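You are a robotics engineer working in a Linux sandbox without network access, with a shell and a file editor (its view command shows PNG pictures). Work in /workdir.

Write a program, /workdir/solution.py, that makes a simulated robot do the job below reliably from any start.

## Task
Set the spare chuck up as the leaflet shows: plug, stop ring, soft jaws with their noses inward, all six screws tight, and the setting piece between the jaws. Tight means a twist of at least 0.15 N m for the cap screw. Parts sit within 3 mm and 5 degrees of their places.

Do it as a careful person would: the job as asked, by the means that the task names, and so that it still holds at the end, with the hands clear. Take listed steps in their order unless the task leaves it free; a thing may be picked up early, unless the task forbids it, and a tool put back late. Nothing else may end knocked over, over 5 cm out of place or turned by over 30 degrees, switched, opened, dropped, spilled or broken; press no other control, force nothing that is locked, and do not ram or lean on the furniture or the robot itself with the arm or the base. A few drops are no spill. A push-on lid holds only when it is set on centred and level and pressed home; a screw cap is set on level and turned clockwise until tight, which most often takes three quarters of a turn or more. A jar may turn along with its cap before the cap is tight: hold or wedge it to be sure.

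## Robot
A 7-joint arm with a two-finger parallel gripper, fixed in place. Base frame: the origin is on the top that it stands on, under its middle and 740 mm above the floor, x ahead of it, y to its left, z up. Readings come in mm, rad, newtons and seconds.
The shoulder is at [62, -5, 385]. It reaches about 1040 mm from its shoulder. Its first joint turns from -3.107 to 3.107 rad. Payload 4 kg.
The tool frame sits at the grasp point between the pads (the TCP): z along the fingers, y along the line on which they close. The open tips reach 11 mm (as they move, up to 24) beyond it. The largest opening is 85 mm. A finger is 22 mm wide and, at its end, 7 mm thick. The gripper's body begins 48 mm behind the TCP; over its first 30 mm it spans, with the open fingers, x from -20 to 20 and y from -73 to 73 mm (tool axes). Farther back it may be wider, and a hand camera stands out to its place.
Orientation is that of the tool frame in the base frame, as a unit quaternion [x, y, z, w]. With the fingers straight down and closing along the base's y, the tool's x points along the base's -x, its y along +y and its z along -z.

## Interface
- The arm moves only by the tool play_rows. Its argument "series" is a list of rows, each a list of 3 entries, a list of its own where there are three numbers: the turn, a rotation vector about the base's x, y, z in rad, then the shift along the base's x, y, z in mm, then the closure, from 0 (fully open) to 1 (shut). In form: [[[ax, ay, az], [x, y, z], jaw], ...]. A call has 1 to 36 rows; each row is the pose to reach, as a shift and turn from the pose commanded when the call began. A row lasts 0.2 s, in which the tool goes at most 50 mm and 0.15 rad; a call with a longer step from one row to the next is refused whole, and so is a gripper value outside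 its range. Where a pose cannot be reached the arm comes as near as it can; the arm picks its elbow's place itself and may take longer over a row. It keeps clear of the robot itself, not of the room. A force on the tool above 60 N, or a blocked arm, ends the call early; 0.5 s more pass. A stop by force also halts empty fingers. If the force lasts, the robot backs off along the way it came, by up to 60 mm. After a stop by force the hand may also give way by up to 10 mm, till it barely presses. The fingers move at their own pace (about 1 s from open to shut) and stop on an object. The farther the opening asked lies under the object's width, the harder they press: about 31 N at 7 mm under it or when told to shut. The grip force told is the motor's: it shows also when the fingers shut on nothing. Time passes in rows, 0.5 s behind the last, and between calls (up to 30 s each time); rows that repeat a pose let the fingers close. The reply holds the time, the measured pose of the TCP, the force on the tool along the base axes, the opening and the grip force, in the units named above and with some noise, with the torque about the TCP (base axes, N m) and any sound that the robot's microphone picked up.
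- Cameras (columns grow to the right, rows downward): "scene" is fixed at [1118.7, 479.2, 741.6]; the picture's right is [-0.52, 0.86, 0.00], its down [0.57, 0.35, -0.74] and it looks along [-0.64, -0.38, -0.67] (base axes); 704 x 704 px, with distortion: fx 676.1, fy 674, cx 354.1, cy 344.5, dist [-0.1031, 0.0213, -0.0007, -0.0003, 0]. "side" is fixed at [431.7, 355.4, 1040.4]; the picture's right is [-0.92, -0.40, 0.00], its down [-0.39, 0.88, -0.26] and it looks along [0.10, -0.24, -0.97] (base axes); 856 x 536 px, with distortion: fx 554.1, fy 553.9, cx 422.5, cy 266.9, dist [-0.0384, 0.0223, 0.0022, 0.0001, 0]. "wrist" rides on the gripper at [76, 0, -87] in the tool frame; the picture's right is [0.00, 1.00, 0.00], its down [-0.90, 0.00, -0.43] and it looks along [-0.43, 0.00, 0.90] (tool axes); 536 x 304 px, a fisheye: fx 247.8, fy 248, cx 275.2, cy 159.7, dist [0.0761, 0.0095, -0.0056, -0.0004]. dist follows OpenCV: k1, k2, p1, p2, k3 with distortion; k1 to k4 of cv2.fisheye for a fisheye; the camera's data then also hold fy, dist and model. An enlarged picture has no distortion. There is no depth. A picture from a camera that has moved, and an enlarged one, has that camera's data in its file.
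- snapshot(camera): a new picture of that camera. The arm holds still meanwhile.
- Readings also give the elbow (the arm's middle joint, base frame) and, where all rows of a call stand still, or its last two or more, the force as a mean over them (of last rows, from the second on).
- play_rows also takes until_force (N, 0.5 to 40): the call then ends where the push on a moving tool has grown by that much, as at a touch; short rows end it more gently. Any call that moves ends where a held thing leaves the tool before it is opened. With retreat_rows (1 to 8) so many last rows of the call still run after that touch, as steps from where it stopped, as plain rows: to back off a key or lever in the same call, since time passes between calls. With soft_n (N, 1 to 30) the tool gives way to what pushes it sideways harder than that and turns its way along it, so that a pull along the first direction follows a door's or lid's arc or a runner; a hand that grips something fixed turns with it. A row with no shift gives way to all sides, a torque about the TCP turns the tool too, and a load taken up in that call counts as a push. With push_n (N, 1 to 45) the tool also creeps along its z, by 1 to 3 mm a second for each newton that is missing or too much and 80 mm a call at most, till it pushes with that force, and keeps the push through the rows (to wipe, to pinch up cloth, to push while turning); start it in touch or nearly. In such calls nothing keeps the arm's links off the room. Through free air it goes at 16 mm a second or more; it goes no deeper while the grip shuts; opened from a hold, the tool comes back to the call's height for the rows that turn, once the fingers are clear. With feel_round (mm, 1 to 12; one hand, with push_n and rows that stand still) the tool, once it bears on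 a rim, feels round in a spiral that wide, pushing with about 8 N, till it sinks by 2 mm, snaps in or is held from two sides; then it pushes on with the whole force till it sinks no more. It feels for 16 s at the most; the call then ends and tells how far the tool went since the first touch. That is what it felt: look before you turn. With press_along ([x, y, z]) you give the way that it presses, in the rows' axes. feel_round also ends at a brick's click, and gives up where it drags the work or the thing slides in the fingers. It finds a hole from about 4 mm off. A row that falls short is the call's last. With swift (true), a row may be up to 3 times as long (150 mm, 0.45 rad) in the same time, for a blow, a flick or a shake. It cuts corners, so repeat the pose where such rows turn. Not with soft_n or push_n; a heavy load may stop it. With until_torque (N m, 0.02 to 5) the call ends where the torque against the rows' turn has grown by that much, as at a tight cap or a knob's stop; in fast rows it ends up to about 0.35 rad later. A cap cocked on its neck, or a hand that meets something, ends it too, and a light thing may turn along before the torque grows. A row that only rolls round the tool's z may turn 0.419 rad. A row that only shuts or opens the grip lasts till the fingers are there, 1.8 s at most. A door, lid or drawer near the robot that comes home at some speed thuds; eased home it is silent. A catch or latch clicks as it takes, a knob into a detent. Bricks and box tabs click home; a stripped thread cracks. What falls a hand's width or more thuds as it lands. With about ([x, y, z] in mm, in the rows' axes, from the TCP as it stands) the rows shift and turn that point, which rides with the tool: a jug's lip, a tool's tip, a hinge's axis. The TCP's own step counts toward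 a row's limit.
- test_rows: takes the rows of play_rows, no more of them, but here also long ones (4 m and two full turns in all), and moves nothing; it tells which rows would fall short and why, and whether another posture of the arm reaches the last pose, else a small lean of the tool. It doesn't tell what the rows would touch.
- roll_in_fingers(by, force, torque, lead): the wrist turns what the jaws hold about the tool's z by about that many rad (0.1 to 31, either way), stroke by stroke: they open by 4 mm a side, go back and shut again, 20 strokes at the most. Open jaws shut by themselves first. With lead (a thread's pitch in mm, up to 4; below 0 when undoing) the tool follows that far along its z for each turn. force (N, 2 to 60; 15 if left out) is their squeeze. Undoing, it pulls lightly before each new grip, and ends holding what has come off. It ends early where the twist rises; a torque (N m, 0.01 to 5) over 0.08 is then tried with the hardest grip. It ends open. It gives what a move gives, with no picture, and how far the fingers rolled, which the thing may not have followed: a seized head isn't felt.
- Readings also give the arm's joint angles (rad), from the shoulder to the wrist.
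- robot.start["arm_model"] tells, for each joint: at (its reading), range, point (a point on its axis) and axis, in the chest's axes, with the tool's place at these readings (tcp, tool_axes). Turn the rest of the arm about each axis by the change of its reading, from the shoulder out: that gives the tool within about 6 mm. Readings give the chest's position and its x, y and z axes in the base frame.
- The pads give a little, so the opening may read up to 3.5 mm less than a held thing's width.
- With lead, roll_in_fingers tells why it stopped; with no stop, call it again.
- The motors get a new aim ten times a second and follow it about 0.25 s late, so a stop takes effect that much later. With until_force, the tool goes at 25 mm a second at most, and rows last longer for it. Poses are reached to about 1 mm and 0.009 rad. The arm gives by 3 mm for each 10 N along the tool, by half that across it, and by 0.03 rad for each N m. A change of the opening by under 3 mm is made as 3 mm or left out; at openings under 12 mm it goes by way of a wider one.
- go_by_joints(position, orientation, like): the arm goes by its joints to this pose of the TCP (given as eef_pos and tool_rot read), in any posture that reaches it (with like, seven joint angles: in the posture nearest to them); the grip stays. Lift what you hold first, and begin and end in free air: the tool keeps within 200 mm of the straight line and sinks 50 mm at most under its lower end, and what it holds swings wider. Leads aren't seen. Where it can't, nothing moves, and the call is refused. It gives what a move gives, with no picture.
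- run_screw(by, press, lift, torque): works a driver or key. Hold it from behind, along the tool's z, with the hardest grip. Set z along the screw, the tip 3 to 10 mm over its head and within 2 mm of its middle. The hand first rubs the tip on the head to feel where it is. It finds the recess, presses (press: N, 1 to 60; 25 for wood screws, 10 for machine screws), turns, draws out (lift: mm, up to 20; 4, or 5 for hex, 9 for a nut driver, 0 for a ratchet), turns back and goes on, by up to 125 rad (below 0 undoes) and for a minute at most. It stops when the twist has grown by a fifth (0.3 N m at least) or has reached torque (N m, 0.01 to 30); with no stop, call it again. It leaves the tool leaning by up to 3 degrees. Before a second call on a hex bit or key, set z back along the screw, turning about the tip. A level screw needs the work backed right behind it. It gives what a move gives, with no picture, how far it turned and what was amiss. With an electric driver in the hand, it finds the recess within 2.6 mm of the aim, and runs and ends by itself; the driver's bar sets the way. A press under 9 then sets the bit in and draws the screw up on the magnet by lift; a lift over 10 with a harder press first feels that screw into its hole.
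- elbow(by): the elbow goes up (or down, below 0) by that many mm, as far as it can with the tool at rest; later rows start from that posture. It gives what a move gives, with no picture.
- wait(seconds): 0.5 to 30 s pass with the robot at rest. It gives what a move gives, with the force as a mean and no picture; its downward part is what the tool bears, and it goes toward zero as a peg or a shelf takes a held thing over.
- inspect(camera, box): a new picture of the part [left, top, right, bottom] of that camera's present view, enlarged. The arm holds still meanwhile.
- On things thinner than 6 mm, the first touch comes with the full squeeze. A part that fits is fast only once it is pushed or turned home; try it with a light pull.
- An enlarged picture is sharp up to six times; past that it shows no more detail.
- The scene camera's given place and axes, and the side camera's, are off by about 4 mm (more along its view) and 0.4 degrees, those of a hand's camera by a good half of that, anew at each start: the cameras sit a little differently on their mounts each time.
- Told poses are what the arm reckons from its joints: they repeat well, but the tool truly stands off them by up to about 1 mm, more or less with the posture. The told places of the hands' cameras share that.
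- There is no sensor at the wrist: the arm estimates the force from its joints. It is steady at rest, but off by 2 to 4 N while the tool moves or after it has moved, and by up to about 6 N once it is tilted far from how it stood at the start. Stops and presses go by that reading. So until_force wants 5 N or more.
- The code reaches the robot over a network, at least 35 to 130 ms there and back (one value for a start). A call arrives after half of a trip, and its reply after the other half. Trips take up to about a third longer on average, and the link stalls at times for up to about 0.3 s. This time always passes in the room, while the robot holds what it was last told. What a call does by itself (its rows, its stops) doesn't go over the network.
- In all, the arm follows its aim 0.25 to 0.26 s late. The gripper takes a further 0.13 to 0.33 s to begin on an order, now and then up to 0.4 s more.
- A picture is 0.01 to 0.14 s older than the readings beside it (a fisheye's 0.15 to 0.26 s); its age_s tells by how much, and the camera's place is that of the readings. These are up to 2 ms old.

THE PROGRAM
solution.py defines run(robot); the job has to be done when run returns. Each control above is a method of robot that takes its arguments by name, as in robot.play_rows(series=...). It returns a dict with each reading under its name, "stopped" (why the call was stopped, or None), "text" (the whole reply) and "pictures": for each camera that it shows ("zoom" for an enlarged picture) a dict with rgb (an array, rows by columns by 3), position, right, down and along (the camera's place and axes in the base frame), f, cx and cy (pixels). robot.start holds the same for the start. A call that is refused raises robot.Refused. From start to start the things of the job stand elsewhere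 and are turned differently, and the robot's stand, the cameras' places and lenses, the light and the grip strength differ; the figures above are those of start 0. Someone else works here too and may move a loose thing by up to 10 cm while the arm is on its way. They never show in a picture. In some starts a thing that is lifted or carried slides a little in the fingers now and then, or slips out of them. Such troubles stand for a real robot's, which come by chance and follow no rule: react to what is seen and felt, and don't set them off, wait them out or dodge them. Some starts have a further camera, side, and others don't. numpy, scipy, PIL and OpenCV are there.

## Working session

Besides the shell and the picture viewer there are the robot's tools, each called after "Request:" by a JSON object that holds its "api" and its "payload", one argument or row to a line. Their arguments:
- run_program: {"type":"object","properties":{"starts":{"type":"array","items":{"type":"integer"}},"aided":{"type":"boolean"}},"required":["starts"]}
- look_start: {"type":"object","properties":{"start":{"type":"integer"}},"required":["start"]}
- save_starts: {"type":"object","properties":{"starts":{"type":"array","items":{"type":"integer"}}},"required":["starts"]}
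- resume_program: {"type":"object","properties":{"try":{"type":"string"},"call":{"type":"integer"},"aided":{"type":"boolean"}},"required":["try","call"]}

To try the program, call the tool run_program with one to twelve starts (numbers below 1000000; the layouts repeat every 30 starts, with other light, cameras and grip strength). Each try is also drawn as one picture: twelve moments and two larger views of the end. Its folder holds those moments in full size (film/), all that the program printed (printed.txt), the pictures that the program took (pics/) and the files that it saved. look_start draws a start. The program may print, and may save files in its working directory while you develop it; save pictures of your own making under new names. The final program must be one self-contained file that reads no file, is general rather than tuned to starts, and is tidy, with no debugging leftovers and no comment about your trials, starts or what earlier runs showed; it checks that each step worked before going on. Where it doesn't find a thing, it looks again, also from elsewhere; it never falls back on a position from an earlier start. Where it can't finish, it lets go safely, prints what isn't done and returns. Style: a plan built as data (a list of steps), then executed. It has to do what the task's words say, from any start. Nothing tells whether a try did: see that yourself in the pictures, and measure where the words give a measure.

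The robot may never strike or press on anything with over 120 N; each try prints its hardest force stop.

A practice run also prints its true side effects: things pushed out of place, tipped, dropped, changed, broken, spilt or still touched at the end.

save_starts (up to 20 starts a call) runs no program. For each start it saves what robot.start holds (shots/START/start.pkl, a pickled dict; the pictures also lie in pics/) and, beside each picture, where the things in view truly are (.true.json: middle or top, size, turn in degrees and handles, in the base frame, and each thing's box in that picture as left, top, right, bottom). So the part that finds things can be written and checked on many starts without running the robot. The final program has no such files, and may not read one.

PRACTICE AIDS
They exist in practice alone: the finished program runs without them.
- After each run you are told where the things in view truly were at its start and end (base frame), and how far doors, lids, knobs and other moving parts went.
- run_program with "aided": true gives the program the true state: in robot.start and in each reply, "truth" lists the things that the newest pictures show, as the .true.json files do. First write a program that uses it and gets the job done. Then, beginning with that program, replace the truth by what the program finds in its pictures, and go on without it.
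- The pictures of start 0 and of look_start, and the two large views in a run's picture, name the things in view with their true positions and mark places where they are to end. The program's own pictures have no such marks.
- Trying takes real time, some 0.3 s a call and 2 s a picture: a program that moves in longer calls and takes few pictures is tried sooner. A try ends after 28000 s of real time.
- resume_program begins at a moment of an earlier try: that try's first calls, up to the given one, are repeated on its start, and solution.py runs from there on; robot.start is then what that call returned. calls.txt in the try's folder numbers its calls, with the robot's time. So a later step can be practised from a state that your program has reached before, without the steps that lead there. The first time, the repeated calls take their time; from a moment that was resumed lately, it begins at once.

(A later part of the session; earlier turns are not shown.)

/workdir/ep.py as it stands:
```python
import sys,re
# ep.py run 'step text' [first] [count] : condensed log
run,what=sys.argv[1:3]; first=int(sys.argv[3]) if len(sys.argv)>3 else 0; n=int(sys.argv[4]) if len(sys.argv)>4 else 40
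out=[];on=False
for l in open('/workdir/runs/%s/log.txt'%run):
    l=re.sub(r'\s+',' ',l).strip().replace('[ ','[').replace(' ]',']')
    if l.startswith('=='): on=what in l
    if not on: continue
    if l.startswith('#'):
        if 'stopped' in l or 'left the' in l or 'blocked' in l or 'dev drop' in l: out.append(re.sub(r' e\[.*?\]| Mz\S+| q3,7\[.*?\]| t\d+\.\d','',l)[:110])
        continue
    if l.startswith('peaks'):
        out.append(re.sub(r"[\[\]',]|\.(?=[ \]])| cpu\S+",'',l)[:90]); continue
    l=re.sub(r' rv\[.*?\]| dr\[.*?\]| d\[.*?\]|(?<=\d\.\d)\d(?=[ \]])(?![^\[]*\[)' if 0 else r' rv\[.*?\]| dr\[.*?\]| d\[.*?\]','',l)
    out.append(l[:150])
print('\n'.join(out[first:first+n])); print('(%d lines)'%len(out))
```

Request:
{"api": "run_program", "payload": {
  "starts": [230,231,232,233,234,235,236,237,238,239,240,241]
}}

```text
start 230: the program ran to its end; ended at 1313 s after 719 calls; force stops 0; side effects: none; picture: runs/040_start230/film.png
truly, at the start (base frame, mm): bore plug middle [850.0, 143.0, 15.0], turned -3.0 degrees; stop ring middle [877.0, 7.0, 8.0], turned -20.0 degrees; setting piece middle [193.0, -91.0, 20.0], turned 3.0 degrees; soft jaw middle [614.0, 150.0, 14.0], turned 40.0 degrees; soft jaw middle [712.0, 25.0, 14.0], turned -180.0 degrees; soft jaw middle [703.0, -61.0, 14.0], turned -56.0 degrees; cap screw middle [337.0, 133.0, 23.0], turned 0.0 degrees; cap screw middle [302.0, 164.0, 5.0], turned 93.0 degrees; cap screw middle [273.0, 133.0, 23.0], turned 0.0 degrees; cap screw middle [337.0, 97.0, 23.0], turned 0.0 degrees; cap screw middle [305.0, 97.0, 23.0], turned 0.0 degrees; cap screw middle [273.0, 97.0, 23.0], turned 0.0 degrees
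truly, at the end (base frame, mm): bore plug middle [520.0, -10.0, 69.0], turned 151.0 degrees; stop ring middle [520.0, -10.0, 78.0], turned 5.0 degrees; setting piece middle [520.0, -10.0, 106.0], turned 71.0 degrees; soft jaw middle [570.0, 19.0, 93.0], turned 30.0 degrees; soft jaw middle [520.0, -68.0, 93.0], turned -90.0 degrees; soft jaw middle [470.0, 19.0, 93.0], turned 150.0 degrees; cap screw middle [520.0, -56.0, 95.0], turned 12.0 degrees; cap screw middle [520.0, -84.0, 95.0], turned -74.0 degrees; cap screw middle [584.0, 27.0, 95.0], turned 107.0 degrees; cap screw middle [456.0, 27.0, 95.0], turned 29.0 degrees; cap screw middle [480.0, 13.0, 95.0], turned 163.0 degrees; cap screw middle [560.0, 13.0, 95.0], turned -26.0 degrees; t-handle hex key middle [320.0, -49.0, 64.0], turned -173.0 degrees; leaflet middle [622.0, -275.0, 133.0], turned 178.0 degrees
Trying to put the stop ring on the plug: the stop ring slipped out of the fingers.
Trying to put the stop ring on the plug: the stop ring slipped out of the fingers.
Trying to set soft jaw 3, nose inward: the soft jaw slipped out of the fingers.
Trying to put in screw 2: the screw slipped out of the fingers.
Trying to put in screw 3: the screw slipped out of the fingers.
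Trying to put in screw 4: the screw slipped out of the fingers.
Trying to put in screw 5: the screw slipped out of the fingers.
Trying to put in screw 6: the screw slipped out of the fingers.
Trying to put the setting piece between the jaws: the setting piece slipped out of the fingers.
The chuck is set up.

start 231: the program ran to its end; ended at 685 s after 394 calls; force stops 0; side effects: none; picture: runs/040_start231/film.png
truly, at the start (base frame, mm): bore plug middle [798.0, 90.0, 15.0], turned 27.0 degrees; stop ring middle [838.0, -125.0, 8.0], turned -168.0 degrees; setting piece middle [205.0, -33.0, 20.0], turned -32.0 degrees; soft jaw middle [658.0, 122.0, 14.0], turned 97.0 degrees; soft jaw middle [689.0, -3.0, 14.0], turned 177.0 degrees; soft jaw middle [730.0, -77.0, 14.0], turned -38.0 degrees; cap screw middle [337.0, 133.0, 23.0], turned 0.0 degrees; cap screw middle [305.0, 133.0, 23.0], turned 0.0 degrees; cap screw middle [273.0, 133.0, 23.0], turned 0.0 degrees; cap screw middle [337.0, 97.0, 23.0], turned 0.0 degrees; cap screw middle [305.0, 97.0, 23.0], turned 0.0 degrees; cap screw middle [273.0, 97.0, 23.0], turned 0.0 degrees; t-handle hex key middle [320.0, -50.0, 64.0], turned 180.0 degrees
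truly, at the end (base frame, mm): bore plug middle [520.0, -10.0, 69.0], turned -19.0 degrees; stop ring middle [520.0, -10.0, 78.0], turned 22.0 degrees; setting piece middle [520.0, -10.0, 106.0], turned -33.0 degrees; soft jaw middle [570.0, 19.0, 93.0], turned 30.0 degrees; soft jaw middle [520.0, -68.0, 93.0], turned -90.0 degrees; soft jaw middle [470.0, 19.0, 93.0], turned 150.0 degrees; cap screw middle [520.0, -56.0, 95.0], turned -1.0 degrees; cap screw middle [480.0, 13.0, 95.0], turned -3.0 degrees; cap screw middle [520.0, -84.0, 95.0], turned 15.0 degrees; cap screw middle [456.0, 27.0, 95.0], turned -3.0 degrees; cap screw middle [584.0, 27.0, 95.0], turned -19.0 degrees; cap screw middle [560.0, 13.0, 95.0], turned -19.0 degrees; t-handle hex key middle [320.0, -50.0, 64.0], turned 180.0 degrees; leaflet middle [539.0, -304.0, 133.0], turned 170.0 degrees
Trying to put the plug in the bore: the plug slipped out of the fingers.
Trying to set soft jaw 2, nose inward: the soft jaw slipped out of the fingers.
Trying to set soft jaw 3, nose inward: the soft jaw slipped out of the fingers.
Trying to put in screw 2: the screw slipped out of the fingers.
Trying to put in screw 6: the fingers did not get hold of the screw.
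Trying to put the setting piece between the jaws: the setting piece slipped out of the fingers.
The chuck is set up.

start 232: the program ran to its end; ended at 109 s after 87 calls; force stops 0; side effects: jaw plug is still touched; picture: runs/040_start232/film.png
truly, at the start (base frame, mm): bore plug middle [864.0, 77.0, 15.0], turned -140.0 degrees; stop ring middle [870.0, -63.0, 8.0], turned -37.0 degrees; setting piece middle [220.0, -1.0, 20.0], turned -3.0 degrees; soft jaw middle [733.0, 119.0, 14.0], turned 23.0 degrees; soft jaw middle [726.0, 40.0, 14.0], turned 62.0 degrees; soft jaw middle [745.0, -58.0, 14.0], turned -142.0 degrees; cap screw middle [337.0, 133.0, 23.0], turned 0.0 degrees; cap screw middle [305.0, 133.0, 23.0], turned 0.0 degrees; cap screw middle [273.0, 133.0, 23.0], turned 0.0 degrees; cap screw middle [337.0, 97.0, 23.0], turned 0.0 degrees; cap screw middle [305.0, 97.0, 23.0], turned 0.0 degrees; cap screw middle [273.0, 97.0, 23.0], turned 0.0 degrees; t-handle hex key middle [320.0, -50.0, 64.0], turned 180.0 degrees
truly, at the end (base frame, mm): bore plug middle [700.0, -130.0, 122.0], turned 46.0 degrees; stop ring middle [870.0, -63.0, 8.0], turned -37.0 degrees; setting piece middle [220.0, -1.0, 20.0], turned -3.0 degrees; soft jaw middle [733.0, 119.0, 14.0], turned 23.0 degrees; soft jaw middle [728.0, 40.0, 14.0], turned 64.0 degrees; soft jaw middle [745.0, -58.0, 14.0], turned -142.0 degrees; cap screw middle [337.0, 133.0, 23.0], turned 0.0 degrees; cap screw middle [305.0, 133.0, 23.0], turned 0.0 degrees; cap screw middle [273.0, 133.0, 23.0], turned 0.0 degrees; cap screw middle [337.0, 97.0, 23.0], turned 0.0 degrees; cap screw middle [305.0, 97.0, 23.0], turned 0.0 degrees; cap screw middle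 [273.0, 97.0, 23.0], turned 0.0 degrees; leaflet middle [429.0, -262.0, 133.0], turned 174.0 degrees; t-handle hex key middle [320.0, -50.0, 64.0], turned 180.0 degrees; chuck grease box middle [970.0, -370.0, 28.0], turned -176.0 degrees
Trying to put the plug in the bore: the plug slipped out of the fingers.
Trying to put the plug in the bore: the robot refused go_by_joints: it found no way there; nothing moved.
Trying to put the plug in the bore: the robot refused go_by_joints: it found no way there; nothing moved.
Trying to put the plug in the bore: the robot refused go_by_joints: it found no way there; nothing moved.
Trying to put the plug in the bore: the robot refused go_by_joints: it found no way there; nothing moved.
Trying to put the plug in the bore: the robot refused go_by_joints: it found no way there; nothing moved.
Trying to put the plug in the bore: the robot refused go_by_joints: it found no way there; nothing moved.
Trying to put the plug in the bore: the robot refused go_by_joints: it found no way there; nothing moved.
Trying to put the plug in the bore: the robot refused go_by_joints: it found no way there; nothing moved.
Trying to put the plug in the bore: the robot refused go_by_joints: it found no way there; nothing moved.
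Not done: put the plug in the bore; put the stop ring on the plug; set soft jaw 1, nose inward; set soft jaw 2

start 233: the program ran to its end; ended at 407 s after 269 calls; force stops 0; side effects: none; picture: runs/040_start233/film.png
truly, at the start (base frame, mm): bore plug middle [871.0, 78.0, 15.0], turned -19.0 degrees; stop ring middle [835.0, -125.0, 8.0], turned -20.0 degrees; setting piece middle [177.0, 47.0, 20.0], turned -34.0 degrees; soft jaw middle [641.0, 159.0, 14.0], turned -83.0 degrees; soft jaw middle [720.0, 67.0, 14.0], turned -178.0 degrees; soft jaw middle [740.0, -33.0, 14.0], turned -10.0 degrees; cap screw middle [337.0, 133.0, 23.0], turned 0.0 degrees; cap screw middle [305.0, 133.0, 23.0], turned 0.0 degrees; cap screw middle [273.0, 133.0, 23.0], turned 0.0 degrees; cap screw middle [337.0, 97.0, 23.0], turned 0.0 degrees; cap screw middle [305.0, 97.0, 23.0], turned 0.0 degrees; cap screw middle [273.0, 97.0, 23.0], turned 0.0 degrees
truly, at the end (base frame, mm): bore plug middle [520.0, -10.0, 69.0], turned 141.0 degrees; stop ring middle [520.0, -10.0, 78.0], turned -117.0 degrees; setting piece middle [520.0, -10.0, 106.0], turned -23.0 degrees; soft jaw middle [520.0, -68.0, 93.0], turned -90.0 degrees; soft jaw middle [470.0, 19.0, 93.0], turned 150.0 degrees; soft jaw middle [570.0, 19.0, 93.0], turned 30.0 degrees; cap screw middle [520.0, -84.0, 95.0], turned -33.0 degrees; cap screw middle [456.0, 27.0, 95.0], turned -1.0 degrees; cap screw middle [584.0, 27.0, 95.0], turned 2.0 degrees; cap screw middle [520.0, -56.0, 95.0], turned 1.0 degrees; cap screw middle [480.0, 13.0, 95.0], turned 0.0 degrees; cap screw middle [560.0, 13.0, 95.0], turned -14.0 degrees; t-handle hex key middle [320.0, -50.0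, 64.0], turned 180.0 degrees; leaflet middle [506.0, -300.0, 133.0], turned -177.0 degrees
Trying to put the stop ring on the plug: the stop ring slipped out of the fingers.
Trying to put in screw 6: the screw slipped out of the fingers.
The chuck is set up.

start 234: the program ran to its end; ended at 1135 s after 619 calls; force stops 0; side effects: none; picture: runs/040_start234/film.png
truly, at the start (base frame, mm): bore plug middle [460.0, 715.0, 15.0], turned 56.0 degrees; stop ring middle [650.0, 590.0, 8.0], turned 159.0 degrees; setting piece middle [185.0, 118.0, 20.0], turned 14.0 degrees; soft jaw middle [332.0, 624.0, 14.0], turned 31.0 degrees; soft jaw middle [483.0, 573.0, 14.0], turned -105.0 degrees; soft jaw middle [563.0, 509.0, 14.0], turned 16.0 degrees; cap screw middle [109.0, 368.0, 23.0], turned 45.0 degrees; cap screw middle [86.0, 345.0, 23.0], turned 45.0 degrees; cap screw middle [64.0, 322.0, 23.0], turned 45.0 degrees; cap screw middle [134.0, 342.0, 23.0], turned 45.0 degrees; cap screw middle [112.0, 320.0, 23.0], turned 45.0 degrees; cap screw middle [89.0, 297.0, 23.0], turned 45.0 degrees; t-handle hex key middle [226.0, 226.0, 64.0], turned -135.0 degrees; leaflet middle [497.0, 223.0, 133.0], turned -131.0 degrees
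truly, at the end (base frame, mm): bore plug middle [340.0, 396.0, 69.0], turned -4.0 degrees; stop ring middle [340.0, 396.0, 78.0], turned 25.0 degrees; setting piece middle [339.0, 396.0, 106.0], turned 45.0 degrees; soft jaw middle [381.0, 355.0, 93.0], turned -45.0 degrees; soft jaw middle [354.0, 452.0, 93.0], turned 75.0 degrees; soft jaw middle [283.0, 381.0, 93.0], turned -165.0 degrees; cap screw middle [392.0, 344.0, 95.0], turned 34.0 degrees; cap screw middle [268.0, 377.0, 95.0], turned 4.0 degrees; cap screw middle [359.0, 467.0, 95.0], turned 36.0 degrees; cap screw middle [372.0, 363.0, 95.0], turned -39.0 degrees; cap screw middle [295.0, 384.0, 95.0], turned 48.0 degrees; cap screw middle [351.0, 440.0, 95.0], turned 132.0 degrees; t-handle hex key middle [226.0, 226.0, 64.0], turned -135.0 degrees; leaflet middle [497.0, 223.0, 133.0], turned -131.0 degrees
Trying to put the plug in the bore: the plug slipped out of the fingers.
Trying to set soft jaw 2, nose inward: the soft jaw slipped out of the fingers.
Trying to set soft jaw 3, nose inward: the soft jaw slipped out of the fingers.
Trying to put in screw 1: the screw slipped out of the fingers.
Trying to put in screw 2: the screw slipped out of the fingers.
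Trying to put in screw 4: the screw slipped out of the fingers.
Trying to put in screw 4: the screw slipped out of the fingers.
Trying to put in screw 5: the screw slipped out of the fingers.
Trying to put in screw 6: the screw slipped out of the fingers.
Trying to put the setting piece between the jaws: the setting piece slipped out of the fingers.
The chuck is set up.

start 235: the program ran to its end; ended at 4606 s after 2500 calls; force stops 1, the hardest at 62 N; side effects: jaw screw on the floor; picture: runs/040_start235/film.png
truly, at the start (base frame, mm): bore plug middle [534.0, 688.0, 15.0], turned 62.0 degrees; stop ring middle [619.0, 516.0, 8.0], turned 56.0 degrees; setting piece middle [296.0, 119.0, 20.0], turned 20.0 degrees; soft jaw middle [429.0, 601.0, 14.0], turned 84.0 degrees; soft jaw middle [359.0, 558.0, 14.0], turned -12.0 degrees; soft jaw middle [586.0, 347.0, 14.0], turned 7.0 degrees; cap screw middle [144.0, 332.0, 23.0], turned 45.0 degrees; cap screw middle [122.0, 310.0, 23.0], turned 45.0 degrees; cap screw middle [99.0, 287.0, 23.0], turned 45.0 degrees; cap screw middle [170.0, 307.0, 23.0], turned 45.0 degrees; cap screw middle [147.0, 284.0, 23.0], turned 45.0 degrees; cap screw middle [125.0, 262.0, 23.0], turned 45.0 degrees; t-handle hex key middle [262.0, 191.0, 64.0], turned -135.0 degrees
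truly, at the end (base frame, mm): bore plug middle [375.0, 361.0, 69.0], turned -25.0 degrees; stop ring middle [375.0, 361.0, 78.0], turned 121.0 degrees; setting piece middle [296.0, 119.0, 20.0], turned 20.0 degrees; soft jaw middle [319.0, 346.0, 93.0], turned -165.0 degrees; soft jaw middle [390.0, 417.0, 93.0], turned 75.0 degrees; soft jaw middle [416.0, 319.0, 93.0], turned -45.0 degrees; cap screw middle [407.0, 328.0, 95.0], turned -33.0 degrees; cap screw middle [330.0, 349.0, 95.0], turned 45.0 degrees; cap screw middle [-29.0, 560.0, -735.0], turned -2.0 degrees; cap screw middle [303.0, 341.0, 95.0], turned 32.0 degrees; cap screw middle [394.0, 432.0, 95.0], turned 48.0 degrees; cap screw middle [387.0, 405.0, 95.0], turned 32.0 degrees; t-handle hex key middle [261.0, 190.0, 64.0], turned -156.0 degrees; leaflet middle [578.0, 124.0, 133.0], turned -137.0 degrees
Trying to put the plug in the bore: the plug slipped out of the fingers.
Trying to put the stop ring on the plug: the stop ring slipped out of the fingers.
Trying to set soft jaw 2, nose inward: the soft jaw slipped out of the fingers.
Trying to put in screw 2: the screw slipped out of the fingers.
Trying to put in screw 5: the screw slipped out of the fingers.
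Trying to put in screw 6: no screw was found that the hand can take.
Trying to put in screw 6: no screw was found that the hand can take.
Trying to put in screw 6: no screw was found that the hand can take.
Trying to put in screw 6: no screw was found that the hand can take.
Trying to put in screw 6: no screw was found that the hand can take.
Trying to put in screw 6: no screw was found that the hand can take.
Trying to put in screw 6: no screw was found that the hand can take.
Trying to put in screw 6: no screw was found that the hand can take.
Trying to put in screw 6: no screw was found that the hand can take.
Trying to put in screw 6: the arm was stopped: the force on the tool passed its limit at 62 N (the readings ar
Not done: put in screw 6; put the setting piece between the jaws; take the hand clear

start 236: the program ran to its end; ended at 803 s after 457 calls; force stops 0; side effects: none; picture: runs/040_start236/film.png
truly, at the start (base frame, mm): bore plug middle [496.0, 687.0, 15.0], turned 64.0 degrees; stop ring middle [579.0, 610.0, 8.0], turned 67.0 degrees; setting piece middle [149.0, 83.0, 20.0], turned 60.0 degrees; soft jaw middle [332.0, 595.0, 14.0], turned 70.0 degrees; soft jaw middle [405.0, 577.0, 14.0], turned -133.0 degrees; soft jaw middle [512.0, 558.0, 14.0], turned 179.0 degrees; cap screw middle [109.0, 368.0, 23.0], turned 45.0 degrees; cap screw middle [86.0, 345.0, 23.0], turned 45.0 degrees; cap screw middle [64.0, 322.0, 23.0], turned 45.0 degrees; cap screw middle [134.0, 342.0, 23.0], turned 45.0 degrees; cap screw middle [112.0, 320.0, 23.0], turned 45.0 degrees; cap screw middle [89.0, 297.0, 23.0], turned 45.0 degrees; t-handle hex key middle [226.0, 226.0, 64.0], turned -135.0 degrees; leaflet middle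 [587.0, 294.0, 133.0], turned -129.0 degrees
truly, at the end (base frame, mm): bore plug middle [340.0, 396.0, 69.0], turned 0.0 degrees; stop ring middle [340.0, 396.0, 78.0], turned 27.0 degrees; setting piece middle [340.0, 396.0, 106.0], turned 133.0 degrees; soft jaw middle [283.0, 381.0, 93.0], turned -165.0 degrees; soft jaw middle [381.0, 355.0, 93.0], turned -45.0 degrees; soft jaw middle [355.0, 452.0, 93.0], turned 75.0 degrees; cap screw middle [392.0, 344.0, 95.0], turned 47.0 degrees; cap screw middle [268.0, 377.0, 95.0], turned -48.0 degrees; cap screw middle [359.0, 467.0, 95.0], turned 175.0 degrees; cap screw middle [372.0, 363.0, 95.0], turned 32.0 degrees; cap screw middle [295.0, 384.0, 95.0], turned 44.0 degrees; cap screw middle [351.0, 440.0, 95.0], turned 56.0 degrees; t-handle hex key middle [226.0, 226.0, 64.0], turned -135.0 degrees; leaflet middle [587.0, 294.0, 133.0], turned -129.0 degrees
Trying to put the plug in the bore: the plug slipped out of the fingers.
Trying to set soft jaw 2, nose inward: the soft jaw slipped out of the fingers.
Trying to put in screw 2: the screw slipped out of the fingers.
Trying to put in screw 2: the fingers did not get hold of the screw.
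Trying to put in screw 4: the screw slipped out of the fingers.
Trying to put in screw 4: the fingers did not get hold of the screw.
Trying to put in screw 4: the robot refused go_by_joints: it found no way there; nothing moved.
Trying to put the setting piece between the jaws: the setting piece slipped out of the fingers.
The chuck is set up.

start 237: the program ran to its end; ended at 1791 s after 1088 calls; force stops 0; side effects: none; picture: runs/040_start237/film.png
truly, at the start (base frame, mm): bore plug middle [906.0, 53.0, 15.0], turned 95.0 degrees; stop ring middle [842.0, -110.0, 8.0], turned 34.0 degrees; setting piece middle [216.0, -101.0, 20.0], turned -6.0 degrees; soft jaw middle [711.0, 139.0, 14.0], turned -29.0 degrees; soft jaw middle [672.0, 79.0, 14.0], turned -177.0 degrees; soft jaw middle [749.0, 57.0, 14.0], turned -9.0 degrees; cap screw middle [337.0, 133.0, 23.0], turned 0.0 degrees; cap screw middle [305.0, 133.0, 23.0], turned 0.0 degrees; cap screw middle [273.0, 133.0, 23.0], turned 0.0 degrees; cap screw middle [337.0, 97.0, 23.0], turned 0.0 degrees; cap screw middle [305.0, 97.0, 23.0], turned 0.0 degrees; cap screw middle [273.0, 97.0, 23.0], turned 0.0 degrees; t-handle hex key middle [320.0, -50.0, 64.0], turned 180.0 degrees
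truly, at the end (base frame, mm): bore plug middle [520.0, -10.0, 69.0], turned 141.0 degrees; stop ring middle [520.0, -10.0, 78.0], turned 33.0 degrees; setting piece middle [458.0, -210.0, 20.0], turned -38.0 degrees; soft jaw middle [470.0, 19.0, 93.0], turned 150.0 degrees; soft jaw middle [571.0, 19.0, 93.0], turned 30.0 degrees; soft jaw middle [520.0, -68.0, 93.0], turned -90.0 degrees; cap screw middle [520.0, -84.0, 95.0], turned -12.0 degrees; cap screw middle [456.0, 27.0, 95.0], turned 1.0 degrees; cap screw middle [584.0, 27.0, 95.0], turned -14.0 degrees; cap screw middle [520.0, -56.0, 95.0], turned 3.0 degrees; cap screw middle [480.0, 13.0, 95.0], turned 2.0 degrees; cap screw middle [560.0, 13.0, 95.0], turned -15.0 degrees
Trying to put the plug in the bore: the plug slipped out of the fingers.
Trying to put the stop ring on the plug: the stop ring slipped out of the fingers.
Trying to set soft jaw 1, nose inward: the soft jaw slipped out of the fingers.
Trying to set soft jaw 2, nose inward: the soft jaw slipped out of the fingers.
Trying to set soft jaw 3, nose inward: the soft jaw slipped out of the fingers.
Trying to put in screw 2: the screw slipped out of the fingers.
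Trying to put the setting piece between the jaws: the setting piece slipped out of the fingers.
Trying to put the setting piece between the jaws: no setting piece was found that the hand can take.
Trying to put the setting piece between the jaws: no setting piece was found that the hand can take.
Trying to put the setting piece between the jaws: no setting piece was found that the hand can take.
Trying to put the setting piece between the jaws: no setting piece was found that the hand can take.
Trying to put the setting piece between the jaws: no setting piece was found that the hand can take.
Trying to put the setting piece between the jaws: no setting piece was found that the hand can take.
Trying to put the setting piece between the jaws: no setting piece was found that the hand can take.
Trying to put the setting piece between the jaws: no setting piece was found that the hand can take.
Trying to put the setting piece between the jaws: no setting piece was found that the hand can take.
Not done: put the setting piece between the jaws; take the hand clear

start 238: the program ran to its end; ended at 1274 s after 849 calls; force stops 0; side effects: none; picture: runs/040_start238/film.png
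truly, at the start (base frame, mm): bore plug middle [832.0, 81.0, 15.0], turned 22.0 degrees; stop ring middle [829.0, -124.0, 8.0], turned -25.0 degrees; setting piece middle [194.0, -52.0, 20.0], turned 4.0 degrees; soft jaw middle [659.0, 134.0, 14.0], turned -18.0 degrees; soft jaw middle [698.0, 4.0, 14.0], turned 153.0 degrees; soft jaw middle [683.0, -91.0, 14.0], turned 67.0 degrees; cap screw middle [337.0, 133.0, 23.0], turned 0.0 degrees; cap screw middle [305.0, 133.0, 23.0], turned 0.0 degrees; cap screw middle [273.0, 133.0, 23.0], turned 0.0 degrees; cap screw middle [337.0, 97.0, 23.0], turned 0.0 degrees; cap screw middle [305.0, 97.0, 23.0], turned 0.0 degrees; cap screw middle [273.0, 97.0, 23.0], turned 0.0 degrees; t-handle hex key middle [320.0, -50.0, 64.0], turned 180.0 degrees
truly, at the end (base frame, mm): bore plug middle [520.0, -10.0, 69.0], turned 13.0 degrees; stop ring middle [520.0, -10.0, 78.0], turned -53.0 degrees; setting piece middle [310.0, -51.0, 142.0], turned 24.0 degrees; soft jaw middle [470.0, 19.0, 93.0], turned 150.0 degrees; soft jaw middle [520.0, -68.0, 93.0], turned -90.0 degrees; soft jaw middle [570.0, 19.0, 93.0], turned 30.0 degrees; cap screw middle [520.0, -56.0, 95.0], turned 1.0 degrees; cap screw middle [520.0, -84.0, 95.0], turned -148.0 degrees; cap screw middle [584.0, 27.0, 95.0], turned 2.0 degrees; cap screw middle [456.0, 27.0, 95.0], turned -10.0 degrees; cap screw middle [480.0, 13.0, 95.0], turned 3.0 degrees; cap screw middle [560.0, 13.0, 95.0], turned -18.0 degrees
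Trying to put in screw 4: the screw slipped out of the fingers.
Trying to put in screw 6: the fingers did not get hold of the screw.
Trying to put the setting piece between the jaws: the setting piece slipped out of the fingers.
Trying to put the setting piece between the jaws: no setting piece was found that the hand can take.
Trying to put the setting piece between the jaws: no setting piece was found that the hand can take.
Trying to put the setting piece between the jaws: no setting piece was found that the hand can take.
Trying to put the setting piece between the jaws: no setting piece was found that the hand can take.
Trying to put the setting piece between the jaws: no setting piece was found that the hand can take.
Trying to put the setting piece between the jaws: no setting piece was found that the hand can take.
Trying to put the setting piece between the jaws: no setting piece was found that the hand can take.
Trying to put the setting piece between the jaws: no setting piece was found that the hand can take.
Trying to put the setting piece between the jaws: no setting piece was found that the hand can take.
Not done: put the setting piece between the jaws; take the hand clear

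start 239: the program ran to its end; ended at 703 s after 416 calls; force stops 0; side effects: none; picture: runs/040_start239/film.png
truly, at the start (base frame, mm): bore plug middle [78.0, -813.0, 15.0], turned -69.0 degrees; stop ring middle [-28.0, -780.0, 8.0], turned -55.0 degrees; setting piece middle [-39.0, -209.0, 20.0], turned -123.0 degrees; soft jaw middle [148.0, -686.0, 14.0], turned -12.0 degrees; soft jaw middle [3.0, -671.0, 14.0], turned 77.0 degrees; soft jaw middle [-88.0, -691.0, 14.0], turned -85.0 degrees; cap screw middle [133.0, -337.0, 23.0], turned -90.0 degrees; cap screw middle [133.0, -305.0, 23.0], turned -90.0 degrees; cap screw middle [133.0, -273.0, 23.0], turned -90.0 degrees; cap screw middle [97.0, -337.0, 23.0], turned -90.0 degrees; cap screw middle [97.0, -305.0, 23.0], turned -90.0 degrees; cap screw middle [97.0, -273.0, 23.0], turned -90.0 degrees; t-handle hex key middle [-50.0, -320.0, 64.0], turned 90.0 degrees
truly, at the end (base frame, mm): bore plug middle [-10.0, -520.0, 69.0], turned -89.0 degrees; stop ring middle [-10.0, -520.0, 78.0], turned -75.0 degrees; setting piece middle [-10.0, -521.0, 106.0], turned -101.0 degrees; soft jaw middle [19.0, -570.0, 93.0], turned -60.0 degrees; soft jaw middle [-68.0, -520.0, 93.0], turned 180.0 degrees; soft jaw middle [19.0, -470.0, 93.0], turned 60.0 degrees; cap screw middle [-84.0, -520.0, 95.0], turned -90.0 degrees; cap screw middle [27.0, -456.0, 95.0], turned -81.0 degrees; cap screw middle [27.0, -584.0, 95.0], turned -68.0 degrees; cap screw middle [-56.0, -520.0, 95.0], turned -47.0 degrees; cap screw middle [13.0, -480.0, 95.0], turned 101.0 degrees; cap screw middle [13.0, -560.0, 95.0], turned -92.0 degrees; t-handle hex key middle [-50.0, -320.0,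 64.0], turned 90.0 degrees; leaflet middle [-329.0, -469.0, 133.0], turned 88.0 degrees
Trying to set soft jaw 2, nose inward: the soft jaw slipped out of the fingers.
Trying to set soft jaw 3, nose inward: the soft jaw slipped out of the fingers.
Trying to put in screw 1: the screw slipped out of the fingers.
Trying to put in screw 2: the screw slipped out of the fingers.
Trying to put in screw 3: the screw slipped out of the fingers.
Trying to put in screw 5: the screw slipped out of the fingers.
Trying to put the setting piece between the jaws: the setting piece slipped out of the fingers.
The chuck is set up.

start 240: the program ran to its end; ended at 862 s after 424 calls; force stops 0; side effects: none; picture: runs/040_start240/film.png
truly, at the start (base frame, mm): bore plug middle [823.0, 75.0, 15.0], turned 31.0 degrees; stop ring middle [865.0, -51.0, 8.0], turned -35.0 degrees; setting piece middle [207.0, 50.0, 20.0], turned -21.0 degrees; soft jaw middle [718.0, 111.0, 14.0], turned -165.0 degrees; soft jaw middle [754.0, 25.0, 14.0], turned 96.0 degrees; soft jaw middle [708.0, -164.0, 14.0], turned 11.0 degrees; cap screw middle [337.0, 133.0, 23.0], turned 0.0 degrees; cap screw middle [305.0, 133.0, 23.0], turned 0.0 degrees; cap screw middle [273.0, 133.0, 23.0], turned 0.0 degrees; cap screw middle [337.0, 97.0, 23.0], turned 0.0 degrees; cap screw middle [305.0, 97.0, 23.0], turned 0.0 degrees; cap screw middle [273.0, 97.0, 23.0], turned 0.0 degrees; leaflet middle [410.0, -316.0, 133.0], turned -176.0 degrees; t-handle hex key middle [320.0, -50.0, 64.0], turned 180.0 degrees
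truly, at the end (base frame, mm): bore plug middle [520.0, -10.0, 69.0], turned 20.0 degrees; stop ring middle [520.0, -10.0, 78.0], turned -49.0 degrees; setting piece middle [520.0, -9.0, 106.0], turned -6.0 degrees; soft jaw middle [470.0, 19.0, 93.0], turned 150.0 degrees; soft jaw middle [520.0, -68.0, 93.0], turned -90.0 degrees; soft jaw middle [570.0, 19.0, 93.0], turned 30.0 degrees; cap screw middle [520.0, -84.0, 95.0], turned -12.0 degrees; cap screw middle [456.0, 27.0, 95.0], turned 34.0 degrees; cap screw middle [584.0, 27.0, 95.0], turned -45.0 degrees; cap screw middle [520.0, -56.0, 95.0], turned 3.0 degrees; cap screw middle [480.0, 13.0, 95.0], turned -17.0 degrees; cap screw middle [560.0, 13.0, 95.0], turned -17.0 degrees; t-handle hex key middle [320.0, -50.0, 64.0], turned 180.0 degrees; leaflet middle [410.0, -316.0, 133.0], turned -176.0 degrees
Trying to put the stop ring on the plug: the stop ring slipped out of the fingers.
Trying to set soft jaw 2, nose inward: the soft jaw slipped out of the fingers.
Trying to put in screw 2: the screw slipped out of the fingers.
Trying to put in screw 4: the screw slipped out of the fingers.
The chuck is set up.

start 241: the program crashed; ended at 642 s after 202 calls; force stops 0; side effects: soft jaw on the floor; picture: runs/040_start241/film.png
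truly, at the start (base frame, mm): bore plug middle [873.0, 65.0, 15.0], turned -63.0 degrees; stop ring middle [784.0, -107.0, 8.0], turned -15.0 degrees; setting piece middle [206.0, -95.0, 20.0], turned -38.0 degrees; soft jaw middle [719.0, 101.0, 14.0], turned 28.0 degrees; soft jaw middle [676.0, 10.0, 14.0], turned 166.0 degrees; soft jaw middle [702.0, -116.0, 14.0], turned -5.0 degrees; cap screw middle [337.0, 133.0, 23.0], turned 0.0 degrees; cap screw middle [305.0, 133.0, 23.0], turned 0.0 degrees; cap screw middle [273.0, 133.0, 23.0], turned 0.0 degrees; cap screw middle [337.0, 97.0, 23.0], turned 0.0 degrees; cap screw middle [305.0, 97.0, 23.0], turned 0.0 degrees; cap screw middle [273.0, 97.0, 23.0], turned 0.0 degrees
truly, at the end (base frame, mm): bore plug middle [520.0, -10.0, 69.0], turned 130.0 degrees; stop ring middle [520.0, -10.0, 78.0], turned -33.0 degrees; setting piece middle [206.0, -95.0, 20.0], turned -38.0 degrees; soft jaw middle [470.0, 19.0, 93.0], turned 150.0 degrees; soft jaw middle [570.0, 19.0, 93.0], turned 30.0 degrees; soft jaw middle [1198.0, 622.0, -725.0], turned 83.0 degrees; cap screw middle [337.0, 133.0, 23.0], turned 0.0 degrees; cap screw middle [305.0, 133.0, 23.0], turned 0.0 degrees; cap screw middle [273.0, 133.0, 23.0], turned 0.0 degrees; cap screw middle [337.0, 97.0, 23.0], turned 0.0 degrees; cap screw middle [305.0, 97.0, 23.0], turned 0.0 degrees; cap screw middle [273.0, 97.0, 23.0], turned 0.0 degrees; t-handle hex key middle [320.0, -50.0, 64.0], turned 180.0 degrees
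Trying to set soft jaw 2, nose inward: the soft jaw slipped out of the fingers.
Traceback (most recent call last):
  File "solution.py", line 2184, in run
    try: _run(robot)
         ~~~~^^^^^^^
  File "solution.py", line 2030, in run
    step.action(job, *step.arguments)
    ~~~~~~~~~~~^^^^^^^^^^^^^^^^^^^^^^
  File "solution.py", line 2170, in action
    step.action(job, *a)
    ~~~~~~~~~~~^^^^^^^^^
  File "solution.py", line 1816, in fit_part
    seat = self.fetch(seat.stance.name, seat._replace(place=self.chuck @ seat.place))
  File "solution.py", line 1611, in fetch
    found = self.approach(sighting, seat)
  File "solution.py", line 1579, in approach
    sighting = self.examine(sighting)
  File "solution.py", line 1542, in examine
    found = max(found, identify(view, sighting, bodies), key=lambda seen: seen.score + 0.05 * (seen is found))
                       ~~~~~~~~^^^^^^^^^^^^^^^^^^^^^^^^
  File "solution.py", line 1046, in identify
    flat = level_fit(view, sighting, bodies)
  File "solution.py", line 2111, in f
    t = time.process_time(); r = fn(view, s, bodies, *a)
                                 ~~^^^^^^^^^^^^^^^^^^^^^
  File "solution.py", line 1008, in level_fit
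    found.append(Sighting(stance, fit.pose, fit.quality * rests * plausibility(view, stance.shape, fit.pose, bodies)))
                                                                  ~~~~~~~~~~~~^^^^^^^^^^^^^^^^^^^^^^^^^^^^^^^^^^^^^^
  File "solution.py", line 994, in plausibility
    return min(2 * shown / whole, 1.0) * (blackness(view, place, bodies) if shape is SCREW else 1.0)
               ~~~~~~~~~~^~~~~~~
ZeroDivisionError: division by zero
```

```bash
cd /workdir; echo 232; grep -v "peaks\|level_fit\|leaning_fit" runs/040_start232/log.txt | tail -42 | head -24 | cut -c1-150; echo 241; grep -B7 -A4 "DEV DROP" runs/040_start241/log.txt | cut -c1-150; python3 ep.py 040_start241 'jaw 2' 0 200 | grep -v "peaks\|level_fit\|leaning_fit" | head -20
```

```text
232
    #21 t45.6 go_b [847.3  64.8  85. ] yaw35 tilt24 e[-0.1 -0.2 -0.4] F[0.7, 0.4, -0.1] Mz0.08 w85.2 g0 q3,7[ 0.  -2.3]  
    #22 t47.3 play1 [847.5  65.   85.7] yaw34 tilt24 e[ 0.1 -0.   0.3] F[1.6, 0.7, -0.4] Mz0.08 w29.6 g0 q3,7[ 0.  -2.3]  
  o016 examine PLUG q0.79 at [864.47  77.65   0.  ] rv[-0.   0.  -0.8] d[-2.04 -0.44  0.  ] dr[-0.   0.  -5.1] 
  plan PLUG_UP w16 [860.2  75.3  44.2] yaw29 tilt24 -> PLUG_UP [520.  -9.  54.] drop0 cpu0.8
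    #24 t49.2 play1 [844.6  66.8  86.6] yaw29 tilt24 e[0.4 0.5 1.3] F[0.1, 0.1, -1.3] Mz0.04 w29.6 g0 q3,7[ 0.1 -2.4]  
    #25 t51.8 play10 [860.4  75.   44.3] yaw29 tilt24 e[ 0.2 -0.3  0.1] F[0.2, 0.8, 0.5] Mz-0.07 w29.6 g0 q3,7[ 0.1 -2.4]  
    #26 t52.9 play1 [860.3  75.   44.4] yaw29 tilt24 e[ 0.1 -0.3  0.2] F[0.1, 1.2, 0.5] Mz-0.07 w15.6 g27 q3,7[ 0.1 -2.4]  
    #27 t54.1 play3 [860.3  75.3  83.9] yaw29 tilt24 e[ 0.1  0.  -0.3] F[-0.6, 0.5, -3.7] Mz0.07 w15.6 g27 q3,7[ 0.1 -2.4]  
    #28 t56.2 play3 [860.7  75.4 174.3] yaw29 tilt24 e[0.5 0.1 1.9] F[-0.2, 0.0, -3.3] Mz0.02 w15.6 g27 q3,7[ 0.1 -2.5]  
    #29 t62.6 go_b [638.   18.  150.6] yaw-229 tilt10 e[-0.1  0.  -0.9] F[0.5, 0.4, -2.3] Mz0.03 w15.6 g27 q3,7[ 0.  -0.8]  
  DEV DROP at [639.  11. 106.]
    #30 t63.8 play1 [638.3  18.2 151.8] yaw-229 tilt10 e[0.2 0.2 0.3] F[1.4, 0.4, -0.2] Mz0.00 w24.4 g0 q3,7[ 0.  -0.8]  ['heard: thud']
    #31 t65.3 play1 [638.3  18.3 151.7] yaw-229 tilt10 e[0.2 0.3 0.2] F[1.4, 0.3, -0.2] Mz-0.01 w0.0 g21 q3,7[ 0.  -0.8]  
    #32 t66.4 wait [638.3  18.2 151.7] yaw-229 tilt10 e[0.2 0.2 0.2] F[1.3, 0.4, -0.2] Mz0.00 w0.0 g20 q3,7[ 0.  -0.8]  
    #33 t67.7 play1 [638.2  18.3 151.7] yaw-229 tilt10 e[0.1 0.3 0.2] F[1.3, 0.3, -0.2] Mz0.00 w22.8 g0 q3,7[ 0.  -0.8]  
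Trying to put the plug in the bore: the plug slipped out of the fingers.
== put the plug in the bore  (call 33, t 68, wall 101)
    #34 t71.2 go_b [609.3  31.  164.8] yaw-210 tilt-25 e[0.  0.3 0.1] F[0.6, -0.8, -0.9] Mz0.12 w22.8 g0 q3,7[ 0.  -1.5]  
    #35 t73.0 play1 [609.4  30.9 164.6] yaw-210 tilt-25 e[ 0.1  0.2 -0.1] F[0.6, -0.7, -0.8] Mz0.11 w84.8 g0 q3,7[ 0.  -1.5]  
  plan TOPPLED7 w46 [667.8  -9.6  33.8] yaw-267 tilt-6 -> TOPPLED6 [ 765. -130.   23.] drop0 cpu0.1
    #44 t87.0 go_b [667.6  -5.2  78.5] yaw-266 tilt-6 e[ 0.1 -0.3 -0. ] F[0.9, 1.1, -0.5] Mz0.02 w84.8 g0 q3,7[ 0.  -1.6]  
    #45 t88.4 play1 [667.3  -5.3  79. ] yaw-266 tilt-6 e[-0.2 -0.4  0.5] F[0.3, 0.9, -0.3] Mz0.00 w60.0 g0 q3,7[ 0.  -1.6]  
  o032 examine PLUG q0.62 at [667.45 -16.18  27.05] rv[-103.5  101.1   40.8] d[-0.38  0.24 -0.  ] dr[-0.   0.  -2.2] 
  plan TOPPLED7 w46 [667.4  -9.9  34.1] yaw-268 tilt-5 -> TOPPLED6 [ 765. -130.   23.] drop0 cpu0.1
241
    #76 t161.9 play10 [ 702.6 -115.5   29.7] yaw-186 tilt0 e[-0.2  0.   0.3] F[0.2, 1.1, 0.3] Mz0.18 w44.4 g0 q3,7[0.  0.1]  
    #77 t163.9 play1 [ 702.4 -115.5   29.5] yaw-186 tilt0 e[-0.4  0.   0.1] F[0.1, 1.0, 0.4] Mz0.17 w30.0 g44 q3,7[0.  0.1]  
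    #78 t165.3 play3 [ 702.7 -115.4   69.6] yaw-186 tilt0 e[-0.1  0.1  0.2] F[-0.9, 0.8, -1.2] Mz0.17 w30.0 g44 q3,7[0.  0.1]  
    #79 t166.3 play1 [ 702.5 -115.4   81.1] yaw-186 tilt0 e[-0.3  0.1 -0.6] F[-0.2, 0.9, -1.3] Mz0.18 w30.0 g44 q3,7[0.  0.1]  
    #80 t174.1 go_b [651.7  71.6  81.9] yaw-31 tilt0 e[0.2 0.5 0.2] F[-0.2, 0.6, -1.4] Mz0.26 w30.0 g44 q3,7[0.  2.5]  
    #81 t175.2 play2 [651.3  70.7 129.2] yaw-31 tilt0 e[-0.2 -0.4 -0.5] F[-1.5, 0.5, -1.6] Mz0.17 w30.0 g44 q3,7[-0.   2.5]  
    #82 t176.6 go_b [596.  100.3 128.4] yaw-31 tilt0 e[-0.   0.1  0.5] F[0.4, 1.0, -0.8] Mz0.08 w30.0 g44 q3,7[-0.   2.4]  
  DEV DROP at [597. 100.  99.]
    #83 t177.8 play1 [596.1 100.2 128.2] yaw-31 tilt0 e[ 0.1 -0.   0.3] F[0.4, 1.0, 0.1] Mz0.05 w37.5 g0 q3,7[-0.   2.4]  ['heard: thud, thud']
    #84 t179.2 play1 [596.1 100.1 128.1] yaw-31 tilt0 e[ 0.1 -0.1  0.2] F[0.4, 1.0, 0.0] Mz0.06 w0.0 g36 q3,7[-0.   2.4]  ['heard: thud']
    #85 t180.4 wait [596.1 100.1 128.1] yaw-31 tilt0 e[ 0.1 -0.1  0.2] F[0.4, 1.0, 0.0] Mz0.05 w0.0 g35 q3,7[-0.   2.4]  
    #86 t182.0 play1 [596.1 100.1 128.1] yaw-31 tilt0 e[ 0.1 -0.1  0.2] F[0.4, 1.0, 0.1] Mz0.05 w36.9 g0 q3,7[-0.   2.4]  
== set soft jaw 2, nose inward (call 71, t 148, wall 190)
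plan JAW_UP w30 [703.3 -115.9 29.4] yaw-186 tilt0 -> JAW_UP [470. 20. 79.] drop0 cpu0.0
o031 examine JAW q0.95 at [701.81 -115.43 -0.15]
plan JAW_UP w30 [702.8 -115.5 29.4] yaw-186 tilt-0 -> JAW_UP [470. 20. 79.] drop0 cpu0.0
DEV DROP at [597. 100. 99.]
Trying to set soft jaw 2, nose inward: the soft jaw slipped out of the fingers.
== set soft jaw 2, nose inward (call 86, t 182, wall 221)
plan TOPPLED5 w30 [502.1 42.1 114.7] yaw47 tilt42 -> TOPPLED5 [700. -9. 28.] drop0 cpu1.3
o047 examine JAW q0.20 at [512.25 79.1 123.67]
plan TOPPLED3 w28 [488.4 19.6 125.3] yaw-211 tilt36 -> TOPPLED3 [707. 3. 15.] drop0 cpu0.3
o065 examine JAW q0.22 at [485.23 17.16 118.48]
plan TOPPLED3 w28 [474. 18.1 107.6] yaw-210 tilt0 -> TOPPLED3 [707. 3. 15.] drop0 cpu0.3
o083 examine JAW q0.36 at [469.73 1.75 93.85]
plan TOPPLED3 w28 [482.3 13. 123.8] yaw-210 tilt36 -> TOPPLED3 [707. 3. 15.] drop0 cpu0.4
o089 examine JAW q0.33 at [468.19 -2.56 115.99]
plan TOPPLED2 w28 [473.3 17.8 107.6] yaw-30 tilt-0 -> TOPPLED2 [707. 3. 15.] drop0 cpu0.3
o107 examine JAW q0.36 at [458.07 11.45 93.85]
plan TOPPLED3 w28 [461.8 22.6 118.9] yaw-30 tilt-46 -> TOPPLED3 [707. 3. 15.] drop0 cpu0.3
o110 examine JAW q0.29 at [459.34 41.34 113.57]
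plan TOPPLED5 w30 [454.9 23.4 128.7] yaw3 tilt20 -> TOPPLED5 [700. -9. 28.] drop0 cpu7.0
```

```bash
cd /workdir; for s in 235 237 238; do echo $s; grep -B4 "DEV DROP" runs/040_start$s/log.txt | tail -5 | cut -c1-130; done; grep -B5 -A1 "passed its limit" runs/040_start235/log.txt | head -8 | cut -c1-170;  python3 ep.py 040_start237 'setting piece between' 0 200 | grep -v "peaks" | head -16;  python3 ep.py 040_start238 'setting piece between' 0 200 | head -16
```

```text
235
    #326 t554.5 play10 [143.7 332.   55. ] yaw-138 tilt0 e[-0.4 -0.2  0.1] F[-0.2, -0.4, -0.4] Mz0.10 w22.9 g0 q3,7[ 0.  -0.5]  
    #327 t555.9 play1 [143.7 331.9  55.2] yaw-138 tilt0 e[-0.4 -0.3  0.3] F[-0.1, -0.3, -0.2] Mz0.09 w13.2 g42 q3,7[ 0.  -0.5]  
    #328 t557.1 play3 [144.  332.1  94.8] yaw-138 tilt0 e[-0.1 -0.1 -0.1] F[0.1, 0.0, -1.2] Mz0.00 w13.2 g42 q3,7[ 0.  -0.5]  
    #329 t559.2 go_b [246.3 302.1  97.7] yaw-136 tilt0 e[ 0.4  0.2 -0. ] F[-0.5, -0.1, 0.1] Mz0.15 w13.2 g42 q3,7[ 0.  -0.2]  
  DEV DROP at [247. 302.  48.]
237
    #576 t1042.2 play2 [ 218.4 -101.6  144.3] yaw-192 tilt12 e[ 0.  -0.   0.1] F[-0.9, 0.1, -5.0] Mz-0.05 w55.1 g22 q3,7[-0.1 -0. 
    #577 t1044.8 go_b [ 447.6 -138.7  144.1] yaw-150 tilt12 e[ 0.2  0.  -0.2] F[-0.2, -1.0, -4.0] Mz0.06 w55.1 g22 q3,7[0.  0.6]  
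    #578 t1045.6 play1 [ 447.8 -138.7  172.5] yaw-150 tilt12 e[0.4 0.  0.2] F[0.3, -1.0, -4.4] Mz0.01 w55.1 g23 q3,7[-0.   0.6]  
    #579 t1046.6 go_b [ 463.2 -120.4  172.4] yaw-150 tilt12 e[0.1 0.2 0. ] F[-1.0, -0.4, -4.6] Mz-0.14 w55.1 g22 q3,7[-0.   0.6]  
  DEV DROP at [ 461. -122.  128.]
238
    #332 t610.3 play1 [197.6 -54.   45.8] yaw-208 tilt24 e[-0.2  0.   0.2] F[-0.9, 0.0, 2.4] Mz0.01 w55.3 g22 q3,7[-0.  0.]  
    #333 t611.5 play3 [197.6 -53.5  85.9] yaw-208 tilt24 e[-0.2  0.5  0.3] F[-0.2, -1.0, -2.0] Mz-0.30 w55.3 g22 q3,7[0. 0.]  
    #334 t613.1 play4 [197.4 -53.8 196.4] yaw-208 tilt24 e[-0.4  0.2  0.6] F[-0.8, 0.3, -1.2] Mz-0.23 w55.3 g23 q3,7[ 0. -0.]  
    #335 t614.8 go_b [319.4 -52.3 194.4] yaw-190 tilt24 e[0.5 0.2 0. ] F[-1.7, 1.9, -0.8] Mz0.12 w55.3 g23 q3,7[0. 0.]  
  DEV DROP at [315. -51. 149.]
  o3063 level_fit SCREW q0.00 at [137.27 330.88   3.87] rv[-28.5  80.5  31.7] d[-29.56 -13.43  -0.  ] dr[  0.    0.  177.5] TOPPLED9<-TOPPLED9 0.32 cpu0.2
  o3064 leaning_fit SCREW q0.15 at [178.46 331.31  20.66] rv[ -3.9  -9.9 -42.4] d[ -3.17 -21.24  31.16] dr[-103.7    0.9   71.3] TOPPLED11<-TOPPLED9 0.32 cpu0.7
  o3065 level_fit SCREW q0.09 at [290.88 190.68  43.87] rv[ 115.2   10.3 -127.9] d[-0.01  1.08 -0.  ] dr[ 0.  -0.  -3.6] TOPPLED9<-TOPPLED9 0.33 cpu0.2
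  o3066 leaning_fit SCREW q0.14 at [280.46 186.54  42.12] rv[-58.6  13.3 144.3] d[-4.7   4.76  8.26] dr[  4.2  40.4 -37.9] TOPPLED9<-TOPPLED9 0.33 cpu0.8
  plan TOPPLED12 w8 [171.5 262.5  62.4] yaw-25 tilt-43 -> TOPPLED9 [486. 488.   4.] drop12 cpu4.0
    #2494 t4602.6 go_b [231.9 277.5 113.4] yaw46 tilt-6 e[34.8 37.  21.2] F[0.2, 2.3, -0.4] Mz-0.03 w85.1 g0 q3,7[ 0.  -1.9] the force on the tool passed its limit at 62 
    #2495 t4603.7 wait [233.5 278.1 114. ] yaw45 tilt-6 e[1.6 0.6 0.6] F[0.9, 1.9, 0.6] Mz0.07 w85.1 g1 q3,7[ 0.  -1.9]  
Trying to put in screw 6: the arm was stopped: the force on the tool passed its limit at 62 N (the readings are from after the stop); the commanded pose is now the measur
== put the setting piece between the jaws (call 567, t 1028, wall 1274)
plan PIECE_UP w55 [224.7 -102.4 44.7] yaw-179 tilt12 -> PIECE_UP [520. -10. 86.] drop0 cpu0.4
o309 examine PIECE q0.84 at [215.76 -100.98 0.]
plan PIECE_UP w55 [218.4 -101.6 44.7] yaw-192 tilt12 -> PIECE_UP [520. -10. 86.] drop0 cpu0.3
DEV DROP at [461. -122. 128.]
Trying to put the setting piece between the jaws: the setting piece slipped out of the fingers.
== put the setting piece between the jaws (call 583, t 1052, wall 1289)
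o311 level_fit PIECE q0.00 at [458.18 -209.93 0.] PIECE_UP<-PIECE_UP 0.65 cpu0.2
o312 leaning_fit PIECE q0.29 at [458.79 -207.09 16.11] PIECE_UP<-PIECE_UP 0.65 cpu0.9
o313 level_fit PIECE q0.00 at [473.39 -259.78 59.] PIECE_UP<-PIECE_UP 0.35 cpu0.2
o314 leaning_fit PIECE q0.35 at [471.92 -224.66 129.02] TOPPLED0<-PIECE_UP 0.35 cpu1.0
o315 level_fit PIECE q0.00 at [454.5 -219.15 3.] PIECE_UP<-TOPPLED0 0.22 cpu0.2
o316 leaning_fit PIECE q0.24 at [458.26 -230.79 58.39] TOPPLED0<-TOPPLED0 0.22 cpu1.0
o317 level_fit PIECE q0.00 at [470.33 -211.08 0.] PIECE_UP<-TOPPLED0 0.17 cpu0.2
o318 leaning_fit PIECE q0.29 at [463.63 -213.35 16.9] PIECE_UP<-TOPPLED0 0.17 cpu0.9
o321 level_fit PIECE q0.00 at [458.79 -209.21 -0.] PIECE_UP<-PIECE_UP 0.50 cpu0.2
== put the setting piece between the jaws (call 325, t 599, wall 765)
plan PIECE_UP w55 [198.6 -47.6 45.6] yaw-211 tilt24 -> PIECE_UP [520. -10. 86.] drop0 cpu0.4
o118 examine PIECE q0.82 at [193.46 -51.7 0.]
plan PIECE_UP w55 [197.8 -54. 45.6] yaw-208 tilt24 -> PIECE_UP [520. -10. 86.] drop0 cpu0.4
DEV DROP at [315. -51. 149.]
Trying to put the setting piece between the jaws: the setting piece slipped out of the fingers.
== put the setting piece between the jaws (call 339, t 621, wall 779)
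peaks PIECE_UP 333 -177 77 0.41 330 -174 71 0.39 261 -33 32 0.26 276 -36 32 0.22
peaks TOPPLED0 339 -177 72 0.42 348 -174 64 0.36 270 -27 28 0.32 276 -27 28 0.28
o120 level_fit PIECE q0.00 at [331.37 -174.6 44.] PIECE_UP<-TOPPLED0 0.42 cpu0.2
o121 leaning_fit PIECE q0.33 at [345.22 -166.86 68.59] PIECE_UP<-TOPPLED0 0.42 cpu0.9
o122 level_fit PIECE q0.08 at [264.99 -32.59 0.] PIECE_UP<-TOPPLED0 0.32 cpu0.2
o123 leaning_fit PIECE q0.24 at [258.56 -33.93 43.3] TOPPLED0<-TOPPLED0 0.32 cpu0.9
o124 level_fit PIECE q0.11 at [300.13 -45.99 40.] PIECE_UP<-TOPPLED0 0.26 cpu0.2
o125 leaning_fit PIECE q0.00 at [323.99 -62.8 148.93] TOPPLED0<-TOPPLED0 0.26 cpu1.0
o126 level_fit PIECE q0.18 at [257.99 -73.03 0.] PIECE_UP<-TOPPLED0 0.24 cpu0.2
```

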